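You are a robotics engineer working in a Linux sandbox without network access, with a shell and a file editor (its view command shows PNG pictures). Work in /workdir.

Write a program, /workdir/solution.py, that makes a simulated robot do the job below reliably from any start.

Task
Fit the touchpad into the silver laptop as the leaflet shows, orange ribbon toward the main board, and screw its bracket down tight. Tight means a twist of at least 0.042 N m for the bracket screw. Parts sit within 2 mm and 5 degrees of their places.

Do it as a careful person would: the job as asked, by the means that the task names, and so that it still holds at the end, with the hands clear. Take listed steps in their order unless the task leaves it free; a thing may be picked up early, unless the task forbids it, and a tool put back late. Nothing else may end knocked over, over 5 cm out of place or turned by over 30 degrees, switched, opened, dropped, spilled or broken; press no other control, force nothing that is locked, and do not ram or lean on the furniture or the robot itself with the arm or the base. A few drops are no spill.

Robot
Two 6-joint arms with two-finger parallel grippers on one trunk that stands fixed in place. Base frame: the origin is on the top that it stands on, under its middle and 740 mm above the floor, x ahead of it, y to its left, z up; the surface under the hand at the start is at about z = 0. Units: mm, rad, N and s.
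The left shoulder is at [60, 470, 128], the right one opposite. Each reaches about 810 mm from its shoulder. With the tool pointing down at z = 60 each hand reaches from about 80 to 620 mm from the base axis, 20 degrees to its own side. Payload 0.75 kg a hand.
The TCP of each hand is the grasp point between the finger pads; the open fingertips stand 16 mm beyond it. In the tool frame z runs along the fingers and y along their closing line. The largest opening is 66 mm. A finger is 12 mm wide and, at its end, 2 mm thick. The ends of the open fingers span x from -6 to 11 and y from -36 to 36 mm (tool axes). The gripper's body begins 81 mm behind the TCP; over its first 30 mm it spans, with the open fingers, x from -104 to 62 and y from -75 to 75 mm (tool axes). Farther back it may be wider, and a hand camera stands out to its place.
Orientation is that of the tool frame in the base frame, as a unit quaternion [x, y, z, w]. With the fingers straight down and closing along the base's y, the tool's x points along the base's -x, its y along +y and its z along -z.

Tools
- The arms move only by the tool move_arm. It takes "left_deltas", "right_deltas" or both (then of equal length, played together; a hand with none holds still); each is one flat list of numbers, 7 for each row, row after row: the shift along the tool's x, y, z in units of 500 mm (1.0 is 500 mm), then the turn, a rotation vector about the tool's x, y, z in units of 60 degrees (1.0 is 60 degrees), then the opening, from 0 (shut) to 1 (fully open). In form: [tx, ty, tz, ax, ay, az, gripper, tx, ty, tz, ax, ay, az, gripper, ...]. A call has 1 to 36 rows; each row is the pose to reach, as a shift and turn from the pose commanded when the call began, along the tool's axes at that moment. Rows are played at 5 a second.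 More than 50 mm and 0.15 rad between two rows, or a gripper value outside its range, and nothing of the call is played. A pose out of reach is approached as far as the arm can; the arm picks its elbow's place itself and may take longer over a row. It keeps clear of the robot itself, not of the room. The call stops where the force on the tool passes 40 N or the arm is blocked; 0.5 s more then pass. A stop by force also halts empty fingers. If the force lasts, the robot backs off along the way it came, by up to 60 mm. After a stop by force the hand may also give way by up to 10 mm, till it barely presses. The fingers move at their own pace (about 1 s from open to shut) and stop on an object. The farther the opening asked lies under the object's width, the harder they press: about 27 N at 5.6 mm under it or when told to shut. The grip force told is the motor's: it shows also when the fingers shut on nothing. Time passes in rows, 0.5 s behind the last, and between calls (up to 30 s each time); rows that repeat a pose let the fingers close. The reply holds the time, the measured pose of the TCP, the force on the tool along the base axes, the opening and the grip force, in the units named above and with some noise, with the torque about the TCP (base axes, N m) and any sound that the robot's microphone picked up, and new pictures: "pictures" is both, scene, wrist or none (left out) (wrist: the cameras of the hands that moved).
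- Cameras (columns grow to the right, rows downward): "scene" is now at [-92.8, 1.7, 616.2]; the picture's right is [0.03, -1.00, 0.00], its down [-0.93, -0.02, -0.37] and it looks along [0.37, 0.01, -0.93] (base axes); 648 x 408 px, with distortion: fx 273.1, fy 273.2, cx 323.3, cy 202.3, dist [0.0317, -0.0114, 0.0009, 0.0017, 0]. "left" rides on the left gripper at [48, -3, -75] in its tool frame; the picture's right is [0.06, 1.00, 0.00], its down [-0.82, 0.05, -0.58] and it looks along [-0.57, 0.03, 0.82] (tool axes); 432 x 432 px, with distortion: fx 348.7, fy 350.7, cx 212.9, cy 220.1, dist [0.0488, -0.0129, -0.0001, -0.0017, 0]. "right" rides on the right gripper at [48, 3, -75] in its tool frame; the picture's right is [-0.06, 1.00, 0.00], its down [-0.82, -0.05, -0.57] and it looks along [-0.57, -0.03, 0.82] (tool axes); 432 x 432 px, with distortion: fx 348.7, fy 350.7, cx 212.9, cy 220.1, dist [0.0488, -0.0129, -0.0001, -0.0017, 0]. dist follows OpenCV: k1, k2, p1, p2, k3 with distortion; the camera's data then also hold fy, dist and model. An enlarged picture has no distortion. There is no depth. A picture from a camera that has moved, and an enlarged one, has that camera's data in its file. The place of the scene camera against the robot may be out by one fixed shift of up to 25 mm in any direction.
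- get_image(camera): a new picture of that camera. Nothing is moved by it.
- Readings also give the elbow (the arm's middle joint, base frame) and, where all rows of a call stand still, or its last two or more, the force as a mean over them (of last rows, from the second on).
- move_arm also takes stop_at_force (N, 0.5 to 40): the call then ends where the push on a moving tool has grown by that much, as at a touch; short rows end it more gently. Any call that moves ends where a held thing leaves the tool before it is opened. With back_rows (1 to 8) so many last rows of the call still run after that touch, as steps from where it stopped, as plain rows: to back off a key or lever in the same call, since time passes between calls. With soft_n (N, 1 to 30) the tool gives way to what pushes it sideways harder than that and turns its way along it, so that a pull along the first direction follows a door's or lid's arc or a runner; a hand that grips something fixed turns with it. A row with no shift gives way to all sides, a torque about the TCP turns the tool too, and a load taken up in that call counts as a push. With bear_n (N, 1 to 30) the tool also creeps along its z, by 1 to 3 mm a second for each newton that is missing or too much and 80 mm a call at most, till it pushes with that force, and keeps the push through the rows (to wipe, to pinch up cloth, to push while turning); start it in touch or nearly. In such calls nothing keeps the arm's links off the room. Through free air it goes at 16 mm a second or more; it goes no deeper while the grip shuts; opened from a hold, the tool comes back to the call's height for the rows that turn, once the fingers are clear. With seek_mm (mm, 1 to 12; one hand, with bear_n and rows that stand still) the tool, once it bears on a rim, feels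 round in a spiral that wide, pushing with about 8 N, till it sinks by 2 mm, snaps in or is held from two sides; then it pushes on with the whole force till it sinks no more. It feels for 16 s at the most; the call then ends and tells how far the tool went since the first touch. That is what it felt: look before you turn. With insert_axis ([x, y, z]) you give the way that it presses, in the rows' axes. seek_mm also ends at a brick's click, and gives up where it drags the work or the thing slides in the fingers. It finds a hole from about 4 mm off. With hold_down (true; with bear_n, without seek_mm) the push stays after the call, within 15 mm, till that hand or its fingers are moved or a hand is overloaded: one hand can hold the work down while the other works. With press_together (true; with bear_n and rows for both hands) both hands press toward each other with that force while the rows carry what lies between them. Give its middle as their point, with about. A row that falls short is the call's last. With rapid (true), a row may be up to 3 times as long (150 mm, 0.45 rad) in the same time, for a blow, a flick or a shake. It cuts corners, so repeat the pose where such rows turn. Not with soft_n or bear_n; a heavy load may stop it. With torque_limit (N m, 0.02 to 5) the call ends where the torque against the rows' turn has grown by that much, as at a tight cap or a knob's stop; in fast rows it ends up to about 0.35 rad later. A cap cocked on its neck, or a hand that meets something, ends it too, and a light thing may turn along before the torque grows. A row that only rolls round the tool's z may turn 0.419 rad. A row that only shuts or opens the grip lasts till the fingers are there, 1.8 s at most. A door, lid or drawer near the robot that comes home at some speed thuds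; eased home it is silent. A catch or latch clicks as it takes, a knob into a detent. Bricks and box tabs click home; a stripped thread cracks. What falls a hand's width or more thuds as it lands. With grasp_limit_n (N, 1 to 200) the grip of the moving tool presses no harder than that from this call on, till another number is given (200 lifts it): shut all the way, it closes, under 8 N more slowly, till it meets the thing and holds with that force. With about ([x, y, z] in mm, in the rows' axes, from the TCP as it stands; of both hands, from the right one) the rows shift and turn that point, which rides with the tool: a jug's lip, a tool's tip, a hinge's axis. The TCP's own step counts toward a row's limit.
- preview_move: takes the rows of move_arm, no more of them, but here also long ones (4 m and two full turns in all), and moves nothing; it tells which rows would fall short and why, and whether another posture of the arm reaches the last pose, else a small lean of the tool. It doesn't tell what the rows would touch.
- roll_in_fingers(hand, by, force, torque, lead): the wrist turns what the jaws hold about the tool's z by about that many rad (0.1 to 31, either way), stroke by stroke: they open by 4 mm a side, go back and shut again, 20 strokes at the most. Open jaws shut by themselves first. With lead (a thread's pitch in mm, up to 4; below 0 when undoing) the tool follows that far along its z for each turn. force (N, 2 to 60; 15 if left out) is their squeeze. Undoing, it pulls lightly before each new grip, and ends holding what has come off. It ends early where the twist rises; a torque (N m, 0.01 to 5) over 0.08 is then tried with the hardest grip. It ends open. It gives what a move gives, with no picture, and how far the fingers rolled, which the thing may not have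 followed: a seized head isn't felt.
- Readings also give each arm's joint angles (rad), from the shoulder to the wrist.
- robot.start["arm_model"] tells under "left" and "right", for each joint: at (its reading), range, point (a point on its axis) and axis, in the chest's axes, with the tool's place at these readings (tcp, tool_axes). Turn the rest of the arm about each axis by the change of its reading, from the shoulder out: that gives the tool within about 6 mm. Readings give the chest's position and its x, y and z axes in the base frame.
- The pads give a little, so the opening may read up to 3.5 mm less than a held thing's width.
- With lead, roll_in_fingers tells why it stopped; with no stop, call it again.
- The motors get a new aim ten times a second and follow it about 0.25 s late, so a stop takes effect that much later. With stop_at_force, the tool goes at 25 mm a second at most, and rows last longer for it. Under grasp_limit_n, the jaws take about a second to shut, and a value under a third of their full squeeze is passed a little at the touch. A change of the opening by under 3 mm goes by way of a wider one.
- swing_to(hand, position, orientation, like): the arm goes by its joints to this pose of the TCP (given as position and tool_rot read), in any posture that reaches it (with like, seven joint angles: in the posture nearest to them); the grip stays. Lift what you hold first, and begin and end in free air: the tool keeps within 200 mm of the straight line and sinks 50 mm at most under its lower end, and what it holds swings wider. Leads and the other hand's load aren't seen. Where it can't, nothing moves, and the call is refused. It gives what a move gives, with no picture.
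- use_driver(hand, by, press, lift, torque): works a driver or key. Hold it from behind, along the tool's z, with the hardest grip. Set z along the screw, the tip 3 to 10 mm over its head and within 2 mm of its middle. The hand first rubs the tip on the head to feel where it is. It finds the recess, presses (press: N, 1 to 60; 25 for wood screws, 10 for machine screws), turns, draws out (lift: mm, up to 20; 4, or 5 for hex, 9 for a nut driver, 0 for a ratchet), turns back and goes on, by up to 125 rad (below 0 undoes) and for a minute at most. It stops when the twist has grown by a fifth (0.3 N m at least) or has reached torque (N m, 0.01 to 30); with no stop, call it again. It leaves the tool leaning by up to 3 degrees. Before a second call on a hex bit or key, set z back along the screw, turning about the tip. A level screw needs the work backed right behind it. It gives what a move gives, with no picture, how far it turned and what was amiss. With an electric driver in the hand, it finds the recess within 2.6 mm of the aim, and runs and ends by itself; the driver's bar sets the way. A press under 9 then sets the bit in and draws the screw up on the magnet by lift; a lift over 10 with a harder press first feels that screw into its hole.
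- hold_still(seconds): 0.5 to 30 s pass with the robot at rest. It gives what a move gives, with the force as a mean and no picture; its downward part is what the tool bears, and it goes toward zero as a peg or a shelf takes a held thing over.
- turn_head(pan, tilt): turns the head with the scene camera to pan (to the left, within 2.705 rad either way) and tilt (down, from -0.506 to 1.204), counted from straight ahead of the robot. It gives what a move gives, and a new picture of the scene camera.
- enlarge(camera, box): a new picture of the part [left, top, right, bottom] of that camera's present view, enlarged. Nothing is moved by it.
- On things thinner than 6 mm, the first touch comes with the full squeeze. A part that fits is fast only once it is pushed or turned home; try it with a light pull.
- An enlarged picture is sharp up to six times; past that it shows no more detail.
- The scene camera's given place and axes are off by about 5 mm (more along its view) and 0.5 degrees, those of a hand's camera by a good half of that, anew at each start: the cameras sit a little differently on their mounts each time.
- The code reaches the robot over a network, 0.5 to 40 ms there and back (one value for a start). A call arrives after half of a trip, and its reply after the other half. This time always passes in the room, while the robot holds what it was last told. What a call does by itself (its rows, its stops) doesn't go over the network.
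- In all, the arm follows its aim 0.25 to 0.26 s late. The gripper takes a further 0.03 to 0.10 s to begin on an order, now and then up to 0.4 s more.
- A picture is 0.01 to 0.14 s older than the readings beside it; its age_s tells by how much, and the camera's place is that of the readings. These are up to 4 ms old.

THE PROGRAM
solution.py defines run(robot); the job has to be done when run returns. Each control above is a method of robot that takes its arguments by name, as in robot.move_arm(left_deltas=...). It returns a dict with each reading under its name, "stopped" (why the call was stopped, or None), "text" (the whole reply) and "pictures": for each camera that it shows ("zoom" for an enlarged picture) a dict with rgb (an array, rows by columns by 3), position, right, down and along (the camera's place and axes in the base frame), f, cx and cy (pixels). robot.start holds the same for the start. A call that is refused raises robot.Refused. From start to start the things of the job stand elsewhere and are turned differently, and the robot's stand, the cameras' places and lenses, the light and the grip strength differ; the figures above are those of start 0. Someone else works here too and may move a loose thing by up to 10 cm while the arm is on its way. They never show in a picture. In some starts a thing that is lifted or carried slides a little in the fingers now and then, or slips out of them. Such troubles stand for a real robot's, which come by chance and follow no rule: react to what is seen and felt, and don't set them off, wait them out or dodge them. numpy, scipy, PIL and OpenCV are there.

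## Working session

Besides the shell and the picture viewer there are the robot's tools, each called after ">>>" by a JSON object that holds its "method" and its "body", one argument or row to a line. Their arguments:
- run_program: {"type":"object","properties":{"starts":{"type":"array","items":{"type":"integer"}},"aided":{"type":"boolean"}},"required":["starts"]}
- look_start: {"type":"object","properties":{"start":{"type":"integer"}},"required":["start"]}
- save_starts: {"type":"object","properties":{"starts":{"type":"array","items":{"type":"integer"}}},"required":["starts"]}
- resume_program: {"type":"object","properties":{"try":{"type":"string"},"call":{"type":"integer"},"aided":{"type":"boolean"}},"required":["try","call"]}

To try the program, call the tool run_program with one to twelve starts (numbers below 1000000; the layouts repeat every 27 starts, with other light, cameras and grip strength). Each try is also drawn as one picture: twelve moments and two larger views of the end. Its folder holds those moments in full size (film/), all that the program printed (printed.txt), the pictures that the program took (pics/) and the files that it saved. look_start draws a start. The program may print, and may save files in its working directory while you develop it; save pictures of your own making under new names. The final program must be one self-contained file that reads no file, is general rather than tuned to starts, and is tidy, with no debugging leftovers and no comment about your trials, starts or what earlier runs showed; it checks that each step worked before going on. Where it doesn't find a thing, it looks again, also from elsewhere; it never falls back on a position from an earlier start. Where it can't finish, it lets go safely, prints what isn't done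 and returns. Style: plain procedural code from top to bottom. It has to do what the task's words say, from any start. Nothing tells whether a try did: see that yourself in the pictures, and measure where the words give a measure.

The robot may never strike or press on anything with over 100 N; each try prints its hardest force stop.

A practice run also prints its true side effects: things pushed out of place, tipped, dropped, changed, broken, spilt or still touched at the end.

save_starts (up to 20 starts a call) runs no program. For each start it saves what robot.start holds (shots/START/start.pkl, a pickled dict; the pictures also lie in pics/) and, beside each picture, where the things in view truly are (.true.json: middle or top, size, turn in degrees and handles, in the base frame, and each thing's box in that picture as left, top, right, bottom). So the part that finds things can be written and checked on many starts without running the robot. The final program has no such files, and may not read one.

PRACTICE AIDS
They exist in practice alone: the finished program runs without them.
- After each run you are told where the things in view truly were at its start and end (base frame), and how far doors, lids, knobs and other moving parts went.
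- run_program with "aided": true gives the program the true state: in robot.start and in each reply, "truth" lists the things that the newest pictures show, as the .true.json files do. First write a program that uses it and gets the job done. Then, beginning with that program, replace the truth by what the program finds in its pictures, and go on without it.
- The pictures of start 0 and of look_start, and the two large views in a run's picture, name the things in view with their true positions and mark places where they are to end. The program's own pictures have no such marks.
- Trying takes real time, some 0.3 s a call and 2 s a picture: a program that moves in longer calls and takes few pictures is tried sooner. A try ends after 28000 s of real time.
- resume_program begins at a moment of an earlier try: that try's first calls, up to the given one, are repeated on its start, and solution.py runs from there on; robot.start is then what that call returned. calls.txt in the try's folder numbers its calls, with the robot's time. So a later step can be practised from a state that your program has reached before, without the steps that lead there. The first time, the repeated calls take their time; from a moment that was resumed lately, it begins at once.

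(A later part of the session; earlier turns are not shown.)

```bash
cd /workdir; cat src/f_look.py src/i_parts.py
```

```text
# ---------------------------------------------------------------- looking with a hand's camera

FREE = [30, 30, 30, 0.15, 0.15, 0.3]
LEVEL = [30, 30, 0.3, 0.004, 0.004, 0.3]
LYING = [30, 30, 5, 0.003, 0.003, 0.3]
UPRIGHT = [30, 30, 5, 0.015, 0.015, 0.001]


def zoom_box(lens, camera, points, margin=6.0):
    """The part of a camera's picture that holds the points, with the picture's proportions."""
    size = np.array(lens["rgb"].shape[1::-1], float)
    if points is None:
        return [0, 0, int(size[0]), int(size[1])]
    pixels = project(dict(lens, pose=camera), points)[0]
    low, high = np.clip(pixels.min(0) - margin, 0, size), np.clip(pixels.max(0) + margin, 0, size)
    span = size * np.clip(((high - low) / size).max(), 1 / 6, 1)
    corner = np.clip((low + high - span) / 2, 0, size - span)
    return [int(round(v)) for v in (*corner, *(corner + span))]


def eye(arm):
    return tip(arm) @ arm["mount"]


def look(arm, points=None, fingers=False):
    """A view from the hand, enlarged round the points. The fingers are masked out unless they are asked for."""
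    send(arm, [arm["aim"]])
    reply = arm["robot"].enlarge(camera=arm["hand"], box=zoom_box(arm["lens"], eye(arm), points))
    view = make_view(reply["pictures"]["zoom"], eye(arm))
    for side in () if fingers else (-1, 1):
        hide(view, apply(tip(arm), finger_body(arm["width"], side)), 1 + view["f"] / 250)
    return view


def find_fingers(arm):
    """Corrects the camera's place on the hand from where it sees the fingertips. Tells whether it saw them."""
    view, outline, here = look(arm, fingers=True), finger_outline(arm["width"]), tip(arm)
    T, score = max((search(view, outline, here @ at(z=z), 9, [0], 0.3) for z in range(-8, 9, 2)),
                   key=lambda found: found[1])
    T, share, _ = fit([(view, outline)], T, [3, 3, 3, 0.005, 0.005, 0.005], 1.5, here)
    dbg('fingers', score, share, gap(np.eye(4), inv(here) @ T) * DEG); shot('fingers', view, [(outline, T)])  # DBG
    if share > 0.8:
        arm["mount"] = inv(T) @ view["pose"]
    return share > 0.8


def correct(arm, seen, known, information):
    """Corrects the arm's offsets so that a thing seen at one pose lies at its known one. Gives the hand's change."""
    before = tip(arm)
    slope = np.c_[jacobian_at(arm, seen[:3, 3]) @ offset_basis(arm, arm["angles"]), np.eye(6)[:, :3]]
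    axes = np.kron(np.eye(2), seen[:3, :3])
    noise = axes @ inv(information) @ axes.T + np.diag(np.square([0.2, 0.2, 0.2, 0.002, 0.002, 0.002]))
    spread = arm["offset_spread"] + np.diag(np.square([0.0005] * 8 + [0.1] * 3))
    gain = spread @ slope.T @ inv(slope @ spread @ slope.T + noise)
    arm["offset"] = arm["offset"] + gain @ gap(seen, known)
    arm["offset_spread"] = spread - gain @ slope @ spread
    return tip(arm) @ inv(before)


def outline_in(view, thing, T):
    """A thing's outline; that of a round thing depends on where it is seen from."""
    outline = thing["outline"]
    return outline(apply(inv(T), view["pose"][:3, 3])) if callable(outline) else outline


def yaws_within(turn, step):
    return np.linspace(-turn, turn, 2 * round(turn / step) + 1)


def refine(thing, view, prior, slack):
    T = prior
    for reach in (5, 2):
        T, share, information = fit([(view, outline_in(view, thing, T))], T, slack, reach * thing["cell"], prior)
    return T, share, information


def locate(thing, view, radius=0.0, turn=0.0, slack=None, heights=(0,)):
    """Finds a thing in a view, within a radius and turn of its pose. Keeps the new pose and tells if it is there."""
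    T, score = thing["pose"], 1.0
    if radius:
        yaws, cell = yaws_within(min(turn, thing["turn"]), 0.07), thing["cell"] * np.interp(radius, (8, 60), (1, 2))
        T, score = max((search(view, outline_in(view, thing, T), at(z=z) @ T, radius, yaws, cell) for z in heights),
                       key=lambda found: found[1])
    fits = [refine(thing, view, T @ at(*shift), slack or thing["slack"]) for shift in [(0, 0), *thing["decoys"]]]
    T, share, information = max(fits, key=lambda found: found[1])
    dbg('locate', thing['name'], score, share, gap(thing['pose'], T) * DEG, '@', T[:3, 3]); shot(thing['name'], view, [(outline_in(view, thing, T), T)])  # DBG
    if share < thing["least"] or (radius > 10 and score < 0.12):
        return False
    thing.update(pose=T, share=share, information=information)
    return True


def locate_in_hand(arm, view, radius=0.0, slack=None):
    """Measures anew how the held thing lies in the fingers. Tells whether it was seen."""
    thing = arm["holds"]
    thing["pose"] = tip(arm) @ thing["held"]
    seen = locate(thing, view, slack=slack) or (radius and locate(thing, view, radius, slack=slack))
    thing["held"] = inv(tip(arm)) @ thing["pose"]
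    return seen


def sight(arm, thing, view, radius, turn=0.0):
    """Corrects the arm's offsets by a view of a thing whose pose is known. Tells whether the thing was seen."""
    seen = dict(thing)
    if not locate(seen, view, radius, turn):
        return False
    for _ in range(2):
        seen["pose"] = correct(arm, seen["pose"], thing["pose"], seen["information"]) @ seen["pose"]
    dbg('   after', arm['offset'][:8] * 57.3, arm['offset'][8:])  # DBG
    return True


# ---------------------------------------------------------------- the touchpad and the bracket


def part_grasps(arm, part):
    """Across the part: at its middle if possible, else toward its far end, with the hand leaning outward."""
    return [over(at(), shift, 0, -part["depth"], 0, lean)
            for shift, lean in ((3.7, 0), (14, 0), (24, 0), (14, 0.2), (24, 0.2), (30, 0.35), (30, 0.5))]


def take_part(job, part):
    arm = job["left"]
    arm["opening"] = OPEN
    grasp = reach_for(job, arm, part, part_grasps, 80)
    for height, speed in ((22, 150), (0, 30)):
        move(arm, part["pose"] @ at(z=height) @ grasp, speed)
        need(locate(part, look(arm), 4), f"the {part['name']} was gone when the hand came down")
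    settle(arm, part["pose"] @ grasp, (1.3, 1.3, 0.7), 0.02, tries=8)
    grab(arm, part)
    part["outline"] = part["later_outline"]
    lift(arm, 25, 60)


def check_part(job, part):
    """Looks at a part in the laptop. Tells whether it lies flat in its place."""
    arm, seat = job["left"], job["seat"]
    arm["opening"] = OPEN
    move(arm, over(seat["pose"], -30, 0, 50))
    view = look(arm)
    laptop = dict(seat, outline=part["around"])
    need(locate(part, view, 8, 0.1), f"the {part['name']} was not seen in the laptop")
    need(locate(laptop, view, 4, slack=[20, 20, 0.5, 0.003, 0.003, 0.02]), "the laptop was not seen")
    miss = gap(at(z=part["top"]), inv(laptop["pose"]) @ part["pose"])
    dbg('PLACED', part['name'], miss * DEG, tr(part['name'], 'laptop'))  # DBG
    return norm(miss[:2]) < 1.5 and abs(miss[2]) < 2.0 and np.abs(miss[3:]).max() < 0.02


def fit_part(job, part):
    arm, seat = job["left"], job["seat"]
    if not arm["holds"]:
        take_part(job, part)
    for height in (18, 9):
        goal = seat["pose"] @ at(z=part["top"] + height) @ inv(part["held"])
        travel(job, arm, goal, 45 if apart(tip(arm), goal) > 15 else 0)
        view = look(arm)
        need(locate_in_hand(arm, view, 15), f"the {part['name']} was not seen in the fingers")
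        hide(view, apply(part["pose"], part["body"]), 3)
        expect(job, seat, locate(seat, view, 4, slack=[20, 20, 0.3, 0.003, 0.003, 0.01]))
        seat["pose"] = level(seat["pose"], seat["z"])
    goal = seat["pose"] @ at(z=part["top"]) @ inv(part["held"])
    settle(arm, at(z=7) @ goal, (0.5, 0.5, 1.5), 0.012, part["held"][:3, 3])
    for height in (3, 0, -0.7):
        move(arm, at(z=height) @ goal, 10)
        dbg('lower', height, gap(goal, tip(arm)) * DEG, arm['force'])  # DBG
    need(min(apart(goal, tip(arm)), gap(goal, tip(arm))[2]) < 1.6, f"the {part['name']} came down beside its place")
    release(arm, part["width"] + 9)
    lift(arm, 25)
    need(check_part(job, part), f"the {part['name']} does not lie flat in its place")
    seat["outline"] = part["around"]
```

```bash
cd /workdir; cat src/c_kin.py src/d_motion.py
```

```text
# ---------------------------------------------------------------- the arms' kinematics

JOINTS = [0, 1, 3, 4, 5, 6]


def read_chain(start, hand):
    model = start["arm_model"][hand]
    chest = np.array(start["chest position"]).round()
    axes = np.array(model["axis"], float)[JOINTS]
    tool = pose(model["tcp"] + chest, turn_of(np.array(model["tool_axes"]).T))
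    return dict(at=np.array(model["at"])[JOINTS], points=np.array(model["point"])[JOINTS] + chest,
                axes=axes / np.linalg.norm(axes, axis=1)[:, None], tool=tool, range=np.array(model["range"])[JOINTS])


def forward(chain, angles):
    """The tool's pose at these joint angles, and its Jacobian."""
    T, axes, points = np.eye(4), [], []
    for axis, point, change in zip(chain["axes"], chain["points"], angles - chain["at"]):
        axes.append(T[:3, :3] @ axis)
        points.append(apply(T, point))
        joint = pose(turn=axis * change)
        joint[:3, 3] = point - joint[:3, :3] @ point
        T = T @ joint
    T = T @ chain["tool"]
    return T, np.vstack([np.cross(axes, T[:3, 3] - points).T, np.transpose(axes)])


def backward(chain, T, angles):
    for _ in range(40):
        now, jacobian = forward(chain, angles)
        step = np.linalg.lstsq(jacobian, gap(now, T), rcond=None)[0]
        angles = angles + step * min(1, 0.3 / (np.abs(step).max() + 1e-12))
        if np.abs(step).max() < 1e-5:
            break
    return angles


# ---------------------------------------------------------------- moving an arm
#
# An arm is a dict. Its "angles" are the joint readings, and the true angles differ from them by "offset" and by
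# a sag that grows with reach. Friction makes each joint stop short of its aim: "lag" holds the middle and the
# half width of that dead band, learnt from every move, so that the aim can be set just beyond the goal.

OPEN = 66.0
FINGERTIP = 15.0
ROLL_LIMIT = 3.0
JOINT_STIFFNESS = 3e5


def read_pose(reply, hand):
    return pose(reply[hand + "_position"], Rotation.from_quat(reply[hand + "_tool_rot"]).as_rotvec())


def camera_pose(picture):
    return pose(picture["position"], turn_of(np.c_[picture["right"], picture["down"], picture["along"]]))


def make_arm(robot, hand):
    start = robot.start
    arm = dict(robot=robot, hand=hand, chain=read_chain(start, hand), aim=read_pose(start, hand), opening=OPEN,
               holds=None, lens=start["pictures"][hand], trim=np.zeros(6), offset=np.zeros(11),
               offset_spread=np.diag(np.square([0.02, 0.015, 0.015, 0.05, 0.03, 0.06, 0.01, 0.005, 20, 20, 3])),
               lag=np.array([[0, 2.5], [-5, 11], [0, 7], [8, 3], [0, 3], [0, 3]]) / 1000,
               lag_spread=np.tile(np.diag([0.005, 0.003]) ** 2, (6, 1, 1)))
    arm["mount"] = at(z=-FINGERTIP) @ inv(arm["aim"]) @ camera_pose(arm["lens"])
    take_readings(arm, start)
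    return arm


def take_readings(arm, reply):
    hand = arm["hand"]
    angles = np.array(reply[hand + "_joint angles"])[JOINTS]
    T, jacobian = forward(arm["chain"], angles)
    weight = 1 / np.repeat([0.06, 0.0012], 3)
    rows = np.vstack([jacobian * weight[:, None], np.eye(6) / 0.0006])
    wanted = np.r_[gap(T, read_pose(reply, hand)) * weight, np.zeros(6)]
    arm.update(angles=angles + np.linalg.lstsq(rows, wanted, rcond=None)[0], reply=reply,
               width=reply[hand + "_gripper_width"], force=np.array(reply[hand + "_wrist_force"]))


def offset_basis(arm, angles):
    """How the true joint angles depend on the six joint offsets and the two sags."""
    levers = -forward(arm["chain"], angles)[1][2] / 450
    return np.c_[np.eye(6), np.diag(levers)[:, 1:3]]


def tip_at(arm, angles):
    """The true pose of the point between the fingertips, on the tool's axis."""
    true = angles + offset_basis(arm, angles) @ arm["offset"][:8]
    return pose(arm["offset"][8:]) @ forward(arm["chain"], true)[0] @ at(z=FINGERTIP)


def tip(arm):
    return tip_at(arm, arm["angles"])


def jacobian_at(arm, point):
    """How a point that rides with the hand shifts and turns with each joint."""
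    tool, jacobian = forward(arm["chain"], arm["angles"] + arm["offset"][:6])
    jacobian[:3] += np.cross(jacobian[3:].T, point - arm["offset"][8:] - tool[:3, 3]).T
    return jacobian


def angles_for(arm, T, near):
    tool = pose(-arm["offset"][8:]) @ T @ at(z=-FINGERTIP)
    true = backward(arm["chain"], tool, near + arm["offset"][:6])
    angles = true - offset_basis(arm, true - arm["offset"][:6]) @ arm["offset"][:8]
    angles[5] = np.clip(wrap(angles[5]), -ROLL_LIMIT, ROLL_LIMIT)
    return angles


def bearing(arm, T):
    """The direction from the shoulder to a pose: the yaw that the hand has there when its wrist is not rolled."""
    x, y = T[:2, 3] - arm["chain"]["points"][0, :2]
    return float(np.arctan2(y, x))


def lose_aim(arm):
    """After a call that moved the aim by itself, takes the aim to be where the arm rests."""
    lag = 0 if "now the measured one" in arm["reply"]["text"] else arm["lag"][:, 0]
    arm["aim"] = forward(arm["chain"], arm["angles"] + lag)[0]
    arm["lag_spread"][:, 0, 0] += 0.008 ** 2


def learn_lag(arm, before, wanted):
    lag = backward(arm["chain"], arm["aim"], arm["angles"]) - arm["angles"]
    moved = arm["angles"] - before
    drift = 0.0004 + 0.01 * min(norm(moved[:5]), 0.6)
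    for j, spread in enumerate(arm["lag_spread"]):
        spread += np.diag([drift, drift / 2]) ** 2
        sliding = abs(moved[j]) > 0.002
        row = np.array([1, np.sign(moved[j] if sliding else wanted[j] - before[j])])
        surprise = lag[j] - row @ arm["lag"][j]
        if sliding or surprise * row[1] > 0:
            gain = spread @ row / (row @ spread @ row + 0.003 ** 2)
            arm["lag"][j] += gain * surprise
            spread -= np.outer(gain, row @ spread)
    arm["trim"] = np.zeros(6)
    arm["lag"][:, 1] = np.clip(arm["lag"][:, 1], 0.001, [0.005, 0.02, 0.016, 0.005, 0.007, 0.005])


def rows_for(arm, aims):
    """A row for each aim (a pose of the tool as the motors read it)."""
    rows, turn = [], np.zeros(3)
    for aim in aims:
        step = inv(arm["aim"]) @ aim
        short = turn_of(step)
        long = short - 2 * np.pi * short / (norm(short) + 1e-9)
        turn = long if norm(short) > 0.3 and norm(long - turn) < norm(short - turn) else short
        rows += [*(step[:3, 3] / 500), *(turn / (np.pi / 3)), np.clip(arm["opening"] / OPEN, 0, 1)]
    return {arm["hand"] + "_deltas": [float(v) for v in rows]}


def send(arm, aims, **options):
    """Plays the aims. Tells whether all were played in full."""
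    reply = arm["robot"].move_arm(**rows_for(arm, aims), **options)
    take_readings(arm, reply)
    whole = not reply["stopped"] and "out of reach" not in reply["text"]
    arm["aim"] = aims[-1]
    if not whole:
        dbg('STOP', notes(reply), tip(arm)[:3, 3], arm['force'])  # DBG
        lose_aim(arm)
    thing = arm["holds"]
    if thing and ("left the tool" in reply["text"] or arm["width"] < thing["width"] / 2):
        thing["pose"] = level(tip(arm) @ thing["held"], 10)
        arm["holds"] = None
        raise Trouble(f"the {thing['name']} slipped out of the fingers")
    return whole


def reaches(arm, poses):
    """Tells whether the fingertips can go through the poses, with room toward the trunk and toward the shoulder."""
    angles = angles_for(arm, poses[0], arm["angles"])
    aims = [arm["aim"] @ at(yaw=part * (angles[5] - arm["angles"][5])) for part in (0.25, 0.5, 0.75, 1)]
    for T in poses:
        for body, margin in (((0, 0), 12), (arm["chain"]["points"][0, :2], 6)):
            inward = np.r_[body + arm["offset"][8:10] - T[:2, 3], 0]
            angles = angles_for(arm, pose(margin * inward / norm(inward)) @ T, angles)
            aims.append(forward(arm["chain"], angles)[0])
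    return "would fall short" not in arm["robot"].preview_move(**rows_for(arm, aims))["text"]


def follow(arm, path, learn=True, **options):
    """Takes the joints through a list of angles, each aim set beyond its goal by the joint's lag."""
    before = arm["angles"]
    steps = np.diff([before, *path], axis=0)
    beyond = arm["lag"][:, 0] + arm["lag"][:, 1] * np.clip(steps * len(path) / 0.0008, -1, 1)
    whole = send(arm, [forward(arm["chain"], angles)[0] for angles in path + beyond], **options)
    if learn and whole:
        learn_lag(arm, before, path[-1])
    return whole


def line_of_poses(arm, start, goal, speed):
    """A pose for each row of a straight move at up to speed (mm/s). The wrist rolls the way that it has room."""
    roll = angles_for(arm, goal, arm["angles"])[5] - angles_for(arm, start, arm["angles"])[5]
    way = gap(start, goal @ at(yaw=-roll))
    turn = max(norm(way[3:] + roll * T[:3, 2]) for T in (start, goal))
    count = int(np.ceil(1.5 * max(norm(way[:3]) / (speed * 0.2), turn / 0.12, 0.1)))
    parts = np.arange(1, count + 1) / count
    return [pose(start[:3, 3] + part * way[:3], turn_of(pose(turn=part * way[3:]) @ start)) @ at(yaw=part * roll)
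            for part in parts ** 2 * (3 - 2 * parts)]


def move(arm, goal, speed=150.0, **options):
    """Takes the fingertips to a pose along a straight line. Tells whether nothing stopped them."""
    path = [arm["angles"]]
    for T in line_of_poses(arm, tip(arm), goal, speed):
        path.append(angles_for(arm, T, path[-1]))
    return all(follow(arm, piece, **options) for piece in np.array_split(path[1:], (len(path) + 34) // 36))


def lift(arm, height, speed=40.0, learn=True):
    """Raises the hand by at least two thirds of a height, aiming higher where friction holds it back."""
    goal = aim = at(z=height) @ tip(arm)
    for _ in range(3):
        move(arm, aim, speed, learn=learn)
        short = gap(tip(arm), goal)[2]
        if short < height / 3:
            return
        dbg('SHORT LIFT', height, short)  # DBG
        aim = at(z=min(short, 10)) @ aim
    raise Trouble(f"the {arm['hand']} hand did not come up")


def relax(arm):
    """Sets each joint's aim to the middle of its dead band, where the arm neither presses nor creeps."""
    return follow(arm, [arm["angles"]], learn=False)


def settle(arm, goal, within, turn, point=(0, 0, 0), tries=25):
    """Nudges a point that rides with the fingertips to its goal, within limits along their axes. Tells if it did."""
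    for _ in range(tries):
        now = tip(arm)
        miss = gap(now @ pose(point), goal @ pose(point))
        if (np.abs(miss[:3] @ goal[:3, :3]) < within).all() and np.abs(miss[3:]).max() < turn:
            return relax(arm)
        jacobian = jacobian_at(arm, apply(now, point))
        step = np.linalg.solve(jacobian, miss)
        step[3:] *= np.abs(step[3:]) > 0.6 * turn
        step[:3] = np.linalg.solve(jacobian[:3, :3], miss[:3] - jacobian[:3, 3:] @ step[3:])
        if not follow(arm, [arm["angles"] + step * min(1, 0.04 / norm(step))]):
            break
    return False


def ways_up(jacobian, elbow):
    """The changes of the joints that raise a point by 1 mm: one to lift it off, and one to be undone as it lands.

    A nearly straight arm lifts off by its shoulder alone, so that it drags nothing. It would hardly turn the
    shoulder for a straight way down, so it is made to, and the other joints make up for it."""
    rise = inv(jacobian)[:, 2]
    if elbow > 1.1:
        return rise, rise
    idle = np.r_[0, 1, np.linalg.solve(jacobian[:3, 2:5], -jacobian[:3, 1]), 0]
    return np.eye(6)[1] / jacobian[2, 1], rise - (0.0035 + rise[1]) * idle


def tap(arm, place, end, push, gain=0.4):
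    """Lifts an end (a pose in the hand) and sets it down on a place, aiming push below it. Gives the miss.

    The same long way down each time leaves the joints with the same lag, so a trim can take up a share (gain) of
    the miss: sideways by the wrist, and in height if the tap is aimed to end in the air."""
    jacobian = jacobian_at(arm, (tip(arm) @ end)[:3, 3])
    away, rise = ways_up(jacobian, arm["angles"][2])
    goal = angles_for(arm, place @ inv(end), arm["angles"]) + arm["trim"]
    path = [arm["angles"] + max(1, z - gap(place, tip(arm) @ end)[2]) * away for z in (5, 9, 11)]
    path += [goal + z * rise for z in (16, 17, *np.linspace(13, -push, 5))]
    need(follow(arm, path, learn=False), "the arm was stopped as it tapped")
    miss = gap(place, tip(arm) @ end)[:3]
    arm["trim"][3:5] -= gain * np.linalg.solve(jacobian[:2, 3:5], np.clip(miss[:2], -4, 4))
    if push < -3:
        arm["trim"] -= gain * (miss[2] + push) * rise
    dbg('tap', push, miss, arm['force'][2], tilt_of(tip(arm)) * 57.3)  # DBG
    return miss


def feel(arm, place, end):
    """Taps lower and lower, until a flat place has twice held the end back. Gives the height at which it does."""
    for gain in (0.8, 0.5, 0.5, 0.5):
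        if abs(tap(arm, place, end, -4, gain)[2] - 4) < 1.5 - gain:
            break
    push, touches = 1.0, [np.inf]
    for _ in range(12):
        height = tap(arm, place, end, push)[2]
        if height + push > 0.7:
            if min(abs(height - touch) for touch in touches) < 0.25:
                return place[2, 3] + height
            touches.append(height)
        push = 1.6 - height
        if push > 9:
            break
    raise Trouble("the hand felt nothing firm under it")


def spiral(width):
    """Shifts that stay at the middle at first, and then wind outward."""
    radii = np.sqrt([0, 0, *np.arange(0, width ** 2, 0.1 * width)])
    return [radius * at(yaw=2.4 * k)[:3, 0] for k, radius in enumerate(radii)]


def sink(arm, mouth, end, least, play, shifts):
    """Taps at shifts from a hole's mouth until the end sinks by least, within play of it. Tells whether it did."""
    for shift in shifts:
        trim = arm["trim"].copy()
        miss = tap(arm, pose(shift) @ mouth, end, least + 1.2) + shift
        if norm(miss[:2]) < play and miss[2] < -least:
            arm["trim"] = trim
            return True
    return False


def grip(arm, opening):
    arm["opening"] = opening
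    send(arm, [arm["aim"]] * 2)


def hold(arm, thing):
    thing["held"] = inv(tip(arm)) @ thing["pose"]
    thing["held"][1, 3] = 0
    thing["taken_from"] = thing["pose"]
    arm["holds"] = thing


def end_in_hand(arm):
    """The lower end of the held screw or screwdriver. Its lean is left out, so that the hand stays upright."""
    return over(pose(apply(arm["holds"]["held"], (0, 0, -arm["holds"]["length"]))))


def grab(arm, thing):
    grip(arm, 0)
    dbg('grab', thing['name'], arm['width'], gap(np.eye(4), inv(tip(arm)) @ over(thing["pose"])) * DEG)  # DBG
    if abs(arm["width"] - thing["width"]) > 1 + thing["width"] / 15:
        grip(arm, thing["width"] + 12)
        raise Trouble(f"the fingers did not get hold of the {thing['name']}")
    hold(arm, thing)


def release(arm, opening):
    thing, arm["holds"] = arm["holds"], None
    thing["pose"] = tip(arm) @ thing["held"]
    grip(arm, opening)


def press(arm, force):
    """Moves each joint's aim on by as much as the joint gives under a force (N) from below."""
    aim = backward(arm["chain"], arm["aim"], arm["angles"])
    load = -jacobian_at(arm, tip(arm)[:3, 3])[2] * force / JOINT_STIFFNESS
    send(arm, [forward(arm["chain"], aim + part * load)[0] for part in (0.4, 0.7, 1)])


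def roll(arm, angle, step=0.41, **options):
    """Rolls the wrist to an angle, by step in each row."""
    turn = np.clip(angle - arm["angles"][5], -34 * step, 34 * step)
    send(arm, [arm["aim"] @ at(yaw=yaw) for yaw in np.linspace(0, turn, int(abs(turn) / step) + 2)[1:]], **options)


def twist(arm, angle, point):
    """Rolls the wrist to an angle, and bends it so that a point beside its axis stays where it is."""
    aim, angles, aims = backward(arm["chain"], arm["aim"], arm["angles"]), arm["angles"].copy(), []
    place = apply(tip(arm), point)
    wrist = jacobian_at(arm, place)[:2, 3:5]
    for angles[5] in np.linspace(angles[5], angle, 37)[1:]:
        step = np.linalg.solve(wrist, (place - apply(tip_at(arm, angles), point))[:2])
        angles[3:5] += step
        aim[3:] = angles[3:] + arm["lag"][3:, 0] + arm["lag"][3:, 1] * np.clip(np.r_[step, 1] / 0.0005, -1, 1)
        aims.append(forward(arm["chain"], aim)[0])
    send(arm, aims)
```

```bash
cd /workdir; cat src/g_find.py src/h_travel.py src/j_screws.py
```

```text
# ---------------------------------------------------------------- finding things on the table


def make_thing(name, outline, z, side, turn=np.pi, cell=1.0, slack=FREE, least=0.6):
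    """A thing whose origin stands z above the table and that looks the same after twice the turn.

    It counts as seen where the least share of its outline shows; "decoys" are shifts at which its shadow may pass
    for it. Until it is found, its pose only tells on which side of the table the search begins."""
    return dict(name=name, outline=outline, z=z, pose=at(170, 300 * side, z), turn=turn, cell=cell, slack=slack,
                least=least, decoys=[])


def scene_view(robot, head, points):
    picture = robot.enlarge(camera="scene", box=zoom_box(head, camera_pose(head), points))["pictures"]["zoom"]
    return make_view(picture, camera_pose(picture))


def survey(robot, thing):
    """Searches the table tile by tile with the head's camera. Tells whether the thing was found."""
    tiles = [at(x, y, thing["z"]) for x in (90, 310) for y in (-480, -240, 0, 240, 480)]
    tiles.sort(key=lambda tile: apart(tile, thing["pose"]))
    for pan in (0, 0.5, -0.5):
        head = robot.turn_head(pan=pan, tilt=1.2)["pictures"]["scene"]
        for tile in tiles:
            view = scene_view(robot, head, apply(tile, box(190, 190, 0, 0)))
            T, score = search(view, outline_in(view, thing, tile), tile, 130, yaws_within(thing["turn"], 0.09), 2.0)
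            dbg('tile', thing['name'], tile[:2, 3], score, T[:2, 3], yaw_of(T) * 57.3); shot('tile ' + thing['name'], view, [(outline_in(view, thing, T), T)])  # DBG
            if score < 0.25:
                continue
            if thing["turn"] < np.pi and np.sin(yaw_of(T)) > 0:
                T = T @ at(yaw=np.pi)
            view = scene_view(robot, head, apply(T, 1.2 * outline_in(view, thing, T)[:, :3]))
            found = dict(thing, pose=T)
            if any(locate(found, view, 12, 0.1, [60, 60, 40, tilt, tilt, 0.3]) for tilt in (0.01, thing["slack"][3])):
                thing["pose"] = level(found["pose"], thing["z"])
                return True
    return False


# ---------------------------------------------------------------- getting to a thing


def driver_gap(job, arm, T):
    """How far the hand at pose T stays from the screwdriver in its stand."""
    if arm["holds"] is job["driver"]:
        return np.inf
    half = arm["opening"] / 2
    hand = [((-13, -half - 14, -30), (15, half + 14, 0)), ((-27, -half - 36, -96), (25, half + 36, -30)),
            ((-25, -75, -250), (25, 75, -96)), ((-104, -24, -250), (62, 24, -80))]
    axis = apply(inv(T) @ job["stand"]["pose"], np.outer(np.linspace(0, DRIVER_LENGTH, 18), (0, 0, 1)))
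    return min(np.linalg.norm(axis - np.clip(axis, *corners), axis=1).min() for corners in hand) - 10


def route(job, arm, goal, height, detour):
    """The corners of a way up and across to a pose, as much higher as the screwdriver needs, and poses along it."""
    start, end = raised(tip(arm), height), raised(goal, height)
    corners = [start, at(detour) @ start, at(detour) @ end, end]
    poses = [T for A, B in zip(corners, corners[1:]) for T in line_of_poses(arm, A, B, 100)]
    if height < 175 and min(driver_gap(job, arm, T) for T in poses) < 25:
        return route(job, arm, goal, height + 20, detour)
    return corners, poses


def travel(job, arm, goal, height=50):
    """Goes up, across and down to a pose, by a detour to the front where the robot's own body is in the way."""
    for detour in (0, 40, 80, 120, 0):
        corners, poses = route(job, arm, goal, height, detour)
        if apart(tip(arm), goal) < 30 or reaches(arm, poses[::len(poses) // 16 + 1]):
            break
        dbg('DETOUR', detour, tip(arm)[:3, 3], goal[:3, 3])  # DBG
    for T in corners + [goal]:
        if norm(gap(tip(arm), T) * np.repeat([1, 100], 3)) > 3:
            move(arm, T)
            need(not arm["reply"]["stopped"] and apart(tip(arm), T) < 20, f"the {arm['hand']} arm was stopped")


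def clear_hands(job):
    """Takes both arms out of the head camera's view and out of each other's way."""
    for arm, side in ((job["left"], 1), (job["right"], -1)):
        home = over(at(290, 300 * side, 260), yaw=-0.6 * side)
        if norm(gap(tip(arm), home)[:3]) > 20:
            move(arm, raised(tip(arm), 180))
            travel(job, arm, home, 180)


def find(job, thing):
    clear_hands(job)
    need(survey(job["robot"], thing), f"the {thing['name']} was not found")


def expect(job, thing, seen):
    """If a hand's camera has not seen a thing, searches the table for it, so that the step can begin anew."""
    if not seen:
        find(job, thing)
        raise Trouble(f"the hand's camera did not see what it expected at the {thing['name']}")


def reach_for(job, arm, thing, grasps, height, aside=0):
    """Brings the hand to a height above a thing, and follows the thing if it is no longer where it was.

    grasps(arm, thing) lists poses of the hand in the thing's frame; gives the first that the arm has room for,
    there and also aside along the thing."""
    for _ in range(4):
        before = thing["pose"]
        for grasp in grasps(arm, thing):
            way_down = [at(z=z) @ before @ grasp for z in (height, height / 2, 0)]
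            clear = thing is job["stand"] or min(driver_gap(job, arm, T) for T in way_down) > 12
            if clear and reaches(arm, way_down + [at(z=z) @ before @ at(aside) @ grasp for z in (20, 0)]):
                break
        else:
            raise Trouble(f"the {thing['name']} lies where the arm can't take it")
        dbg('grasp', thing['name'], (before @ grasp)[:3, 3], angles_for(arm, before @ grasp, arm['angles'])[5], tilt_of(grasp))  # DBG
        travel(job, arm, way_down[0])
        view = look(arm)
        if not locate(thing, view, 15, 0.1) and not locate(thing, view, 120, np.pi, heights=(-8, 0, 8)):
            find(job, thing)
        elif apart(before, thing["pose"]) < 15 and norm(gap(before, thing["pose"])[3:]) < 0.15:
            return grasp
    raise Trouble(f"the hand's camera did not find the {thing['name']}")


def calibrate(job, arm):
    """Learns the arm's offsets and its camera's place from views of the laptop and of its own fingertips."""
    seat = job["seat"]
    side, yaw = (1, np.pi) if arm["hand"] == "right" else (-1, 0)
    arm["opening"] = OPEN
    travel(job, arm, over(seat["pose"], 20 * side, 0, 120, yaw), 190)
    expect(job, seat, sight(arm, seat, look(arm), 75, 0.2))
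    arm["opening"] = 58
    travel(job, arm, over(seat["pose"], 105 * side, 8, 17, yaw))
    need(find_fingers(arm), f"the {arm['hand']} hand's camera did not find its fingers")
    arm["offset_spread"] += np.diag(np.square([0.003] * 8 + [4] * 3))
    sight(arm, seat, look(arm), 8)
    arm["opening"] = OPEN
    move(arm, over(seat["pose"], 30 * side, 0, 50, yaw))
    expect(job, seat, sight(arm, seat, look(arm), 8))


# ---------------------------------------------------------------- setting the screws by hand

STROKE = 2.8
PITCH = 0.5
STARTED = 5.7
SEATED = 3.05
PINCH = over(at(), 2.0, 0, 0.75 - HEAD_HEIGHT)


def screw_grasps(arm, rack):
    """At the rack's next screw. The arm wavers toward its shoulder, so the fingers best close across that way."""
    ways = [(0.4, 0), (0, 0.08), (0.8, 0), (2.8, 0), (2.4, 0), (0, 0.16), (1.2, 0), (1.8, 0), (0, 0.24)]
    ways = [(0, 0)] + [(side * turn, side * lean) for turn, lean in ways for side in (1, -1)]
    place = at(rack["screws"][0], 0, RACK_TO_HEAD)
    yaw = bearing(arm, rack["pose"] @ place) - yaw_of(rack["pose"])
    return [place @ at(yaw=yaw + turn) @ pose(turn=(0, lean, 0)) @ PINCH for turn, lean in ways]


def pinch(arm, screw, grasp):
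    """Grips a screw by its head, and evenly from both sides, since it tips over otherwise."""
    rim = dict(screw, outline=rim_outline(8, -WARM))
    arm["opening"] = 16
    for _ in range(12):
        goal = screw["pose"] @ grasp
        if apart(tip(arm), goal) > 3:
            tap(arm, goal, at(), -1.5, 0)
        if not settle(arm, goal, (0.8, 0.25, 0.3), 0.02):
            dbg('unsettled', apply(inv(goal), tip(arm)[:3, 3]))  # DBG
            continue
        if locate(rim, look(arm, apply(screw["pose"], box(16, 16, 0, 0))), 3):
            screw["pose"] = rim["pose"]
        if (np.abs(apply(inv(screw["pose"] @ grasp), tip(arm)[:3, 3])) < (1.5, 0.35, 0.4)).all():
            t0 = near('screw', tip(arm))[-3:]  # DBG
            grip(arm, 0)
            dbg('pinch', arm['width'], apply(inv(screw["pose"] @ grasp), tip(arm)[:3, 3]), t0, near('screw', tip(arm)))  # DBG
            if abs(arm["width"] - screw["width"]) < 0.5:
                return hold(arm, screw)
            grip(arm, 16)
    lift(arm, 14)
    raise Trouble("the fingers did not get hold of the screw")


def take_screw(job):
    arm, rack, screw, head = job["right"], job["rack"], job["screw"], job["head"]
    arm["opening"] = 40
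    need(rack["screws"], "no screw is left in the rack")
    x, *others = rack["screws"]
    aside = -15 * np.sign(x)
    grasp = reach_for(job, arm, rack, screw_grasps, 70, aside)
    rack["screws"] = others + [x]
    place = at(x, 0, RACK_TO_HEAD, yaw_of(grasp) + np.pi)
    arm["opening"] = 22
    move(arm, rack["pose"] @ at(z=12) @ grasp, 80)
    view = look(arm, apply(rack["pose"] @ place, box(24, 24, -8, 0)))
    locate(rack, view, 4, slack=[5, 5, 1, 0.005, 0.005, 0.01])
    head["pose"] = rack["pose"] @ place
    expect(job, rack, locate(head, view, 4))
    ridge = rack["pose"] @ at(aside, 0, -HEAD_HEIGHT) @ inv(rack["pose"]) @ head["pose"]
    arm["opening"] = 3
    top = feel(arm, over(level(ridge, ridge[2, 3])), at(3.5)) + HEAD_HEIGHT
    lift(arm, 12, learn=False)
    screw["pose"] = level(along_sight(head["pose"], view, top), top)
    pinch(arm, screw, inv(place) @ grasp)
    rack.update(screws=others, outline=rack_outline(others))
    lift(arm, 12, 20)


def over_post(job, post, height):
    """The frame at a height above one of the bracket's holes, turned so that the wrist has a full stroke ahead."""
    place = job["bracket"]["pose"] @ at(*post, height)
    return at(*place[:3, 3], bearing(job["right"], place) + STROKE)


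def beside(job, place, distance):
    """A place on the bracket, from which the arm gets to the given one without swinging its shoulder."""
    way = distance * at(yaw=bearing(job["right"], place))[:3, 0]
    return min((pose(side * way) @ place for side in (-1, 1)), key=lambda T: apart(T, job["bracket"]["pose"]))


def look_past_screw(arm):
    """Follows the held screw's slide along the fingertips. Gives a view of it and of what lies ahead of it."""
    view = look(arm, apply(tip(arm) @ at(8), box(16, 14, 0, 0)), fingers=True)
    locate_in_hand(arm, view, 4, [4, 0.01, 0.01, 0.001, 0.001, 0.001])
    dbg('held', arm["holds"]['held'][:3, 3], near('screw', tip(arm)))  # DBG
    return view


def enter_hole(job, post):
    """Brings the held screw's tip into a hole of the bracket. Gives the hole's mouth.

    A tap that misses may shift the laptop, so the hole is located anew after every second one."""
    arm, hole = job["right"], job["hole"]
    hole["pose"], top = over_post(job, post, 0), None
    goal = hole["pose"] @ at(8, 0, 14) @ inv(end_in_hand(arm))
    travel(job, arm, goal, 35 if apart(tip(arm), goal) > 20 else goal[2, 3])
    for shifts in np.array_split(spiral(2.6), 14):
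        view, end = look_past_screw(arm), end_in_hand(arm)
        expect(job, job["bracket"], locate(hole, view, 7))
        top = top or feel(arm, beside(job, hole["pose"], 7), end)
        mouth = along_sight(hole["pose"], view, top)
        if sink(arm, mouth, end, 0.7, 5, shifts):
            return mouth
        tap(arm, hole["pose"] @ at(8), end, -14, 0)
    raise Trouble("the screw did not go into its hole")


def set_screw(job, post):
    """Sets a screw into a hole of the bracket and gives it its first turn."""
    arm = job["right"]
    if arm["holds"]:
        roll(arm, arm["angles"][5] - 0.2)  # Frees the screw if its thread has already caught.
    else:
        take_screw(job)
    mouth = enter_hole(job, post)
    dbg('sunk', gap(mouth, tip(arm) @ end_in_hand(arm))[:3], near('screw', tip(arm)))  # DBG
    press(arm, 4)
    dbg('pressed', gap(mouth, tip(arm) @ end_in_hand(arm))[:3], mouth[2, 3] - job["bracket"]["z"], near('screw', tip(arm)))  # DBG
    down = gap(mouth, tip(arm) @ end_in_hand(arm))[2] < -1.5
    if not down and mouth[2, 3] < job["bracket"]["z"] - 1.7:
        grip(arm, 7.3)  # The screw sits so deep in the fingers that they land first: let it drop a little.
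        grip(arm, 0)
    need(down, "the screw did not go down to its thread")
    look_past_screw(arm)
    T0 = tip(arm) @ end_in_hand(arm)  # DBG
    twist(arm, 1.9, job["screw"]["held"][:3, 3])
    dbg('rolled', gap(T0, tip(arm) @ end_in_hand(arm))[:3], arm['width'], near('screw', tip(arm)))  # DBG
    relax(arm)
    release(arm, 11)
    lift(arm, 15, 30)


def check_screw(job, post):
    """Makes sure that a screw stands upright in its hole."""
    arm, head, bracket = job["right"], job["head"], job["bracket"]
    goal = over(over_post(job, post, 18), yaw=-STROKE)
    arm["opening"] = OPEN
    travel(job, arm, goal, 50 if apart(tip(arm), goal) > 20 else 0)
    view = look(arm, apply(over_post(job, post, 0), box(36, 36, 0, 0)))
    expect(job, bracket, locate(bracket, view, 8, slack=LEVEL))
    bracket["pose"] = level(bracket["pose"], bracket["z"])
    head["pose"] = place = over_post(job, post, STARTED)
    need(locate(head, view, 6) and apart(head["pose"], place) < 1.8, "a screw does not stand upright in its hole")
    dbg('STARTED', gap(place, head['pose'])[:2], near('screw', head['pose']))  # DBG
```

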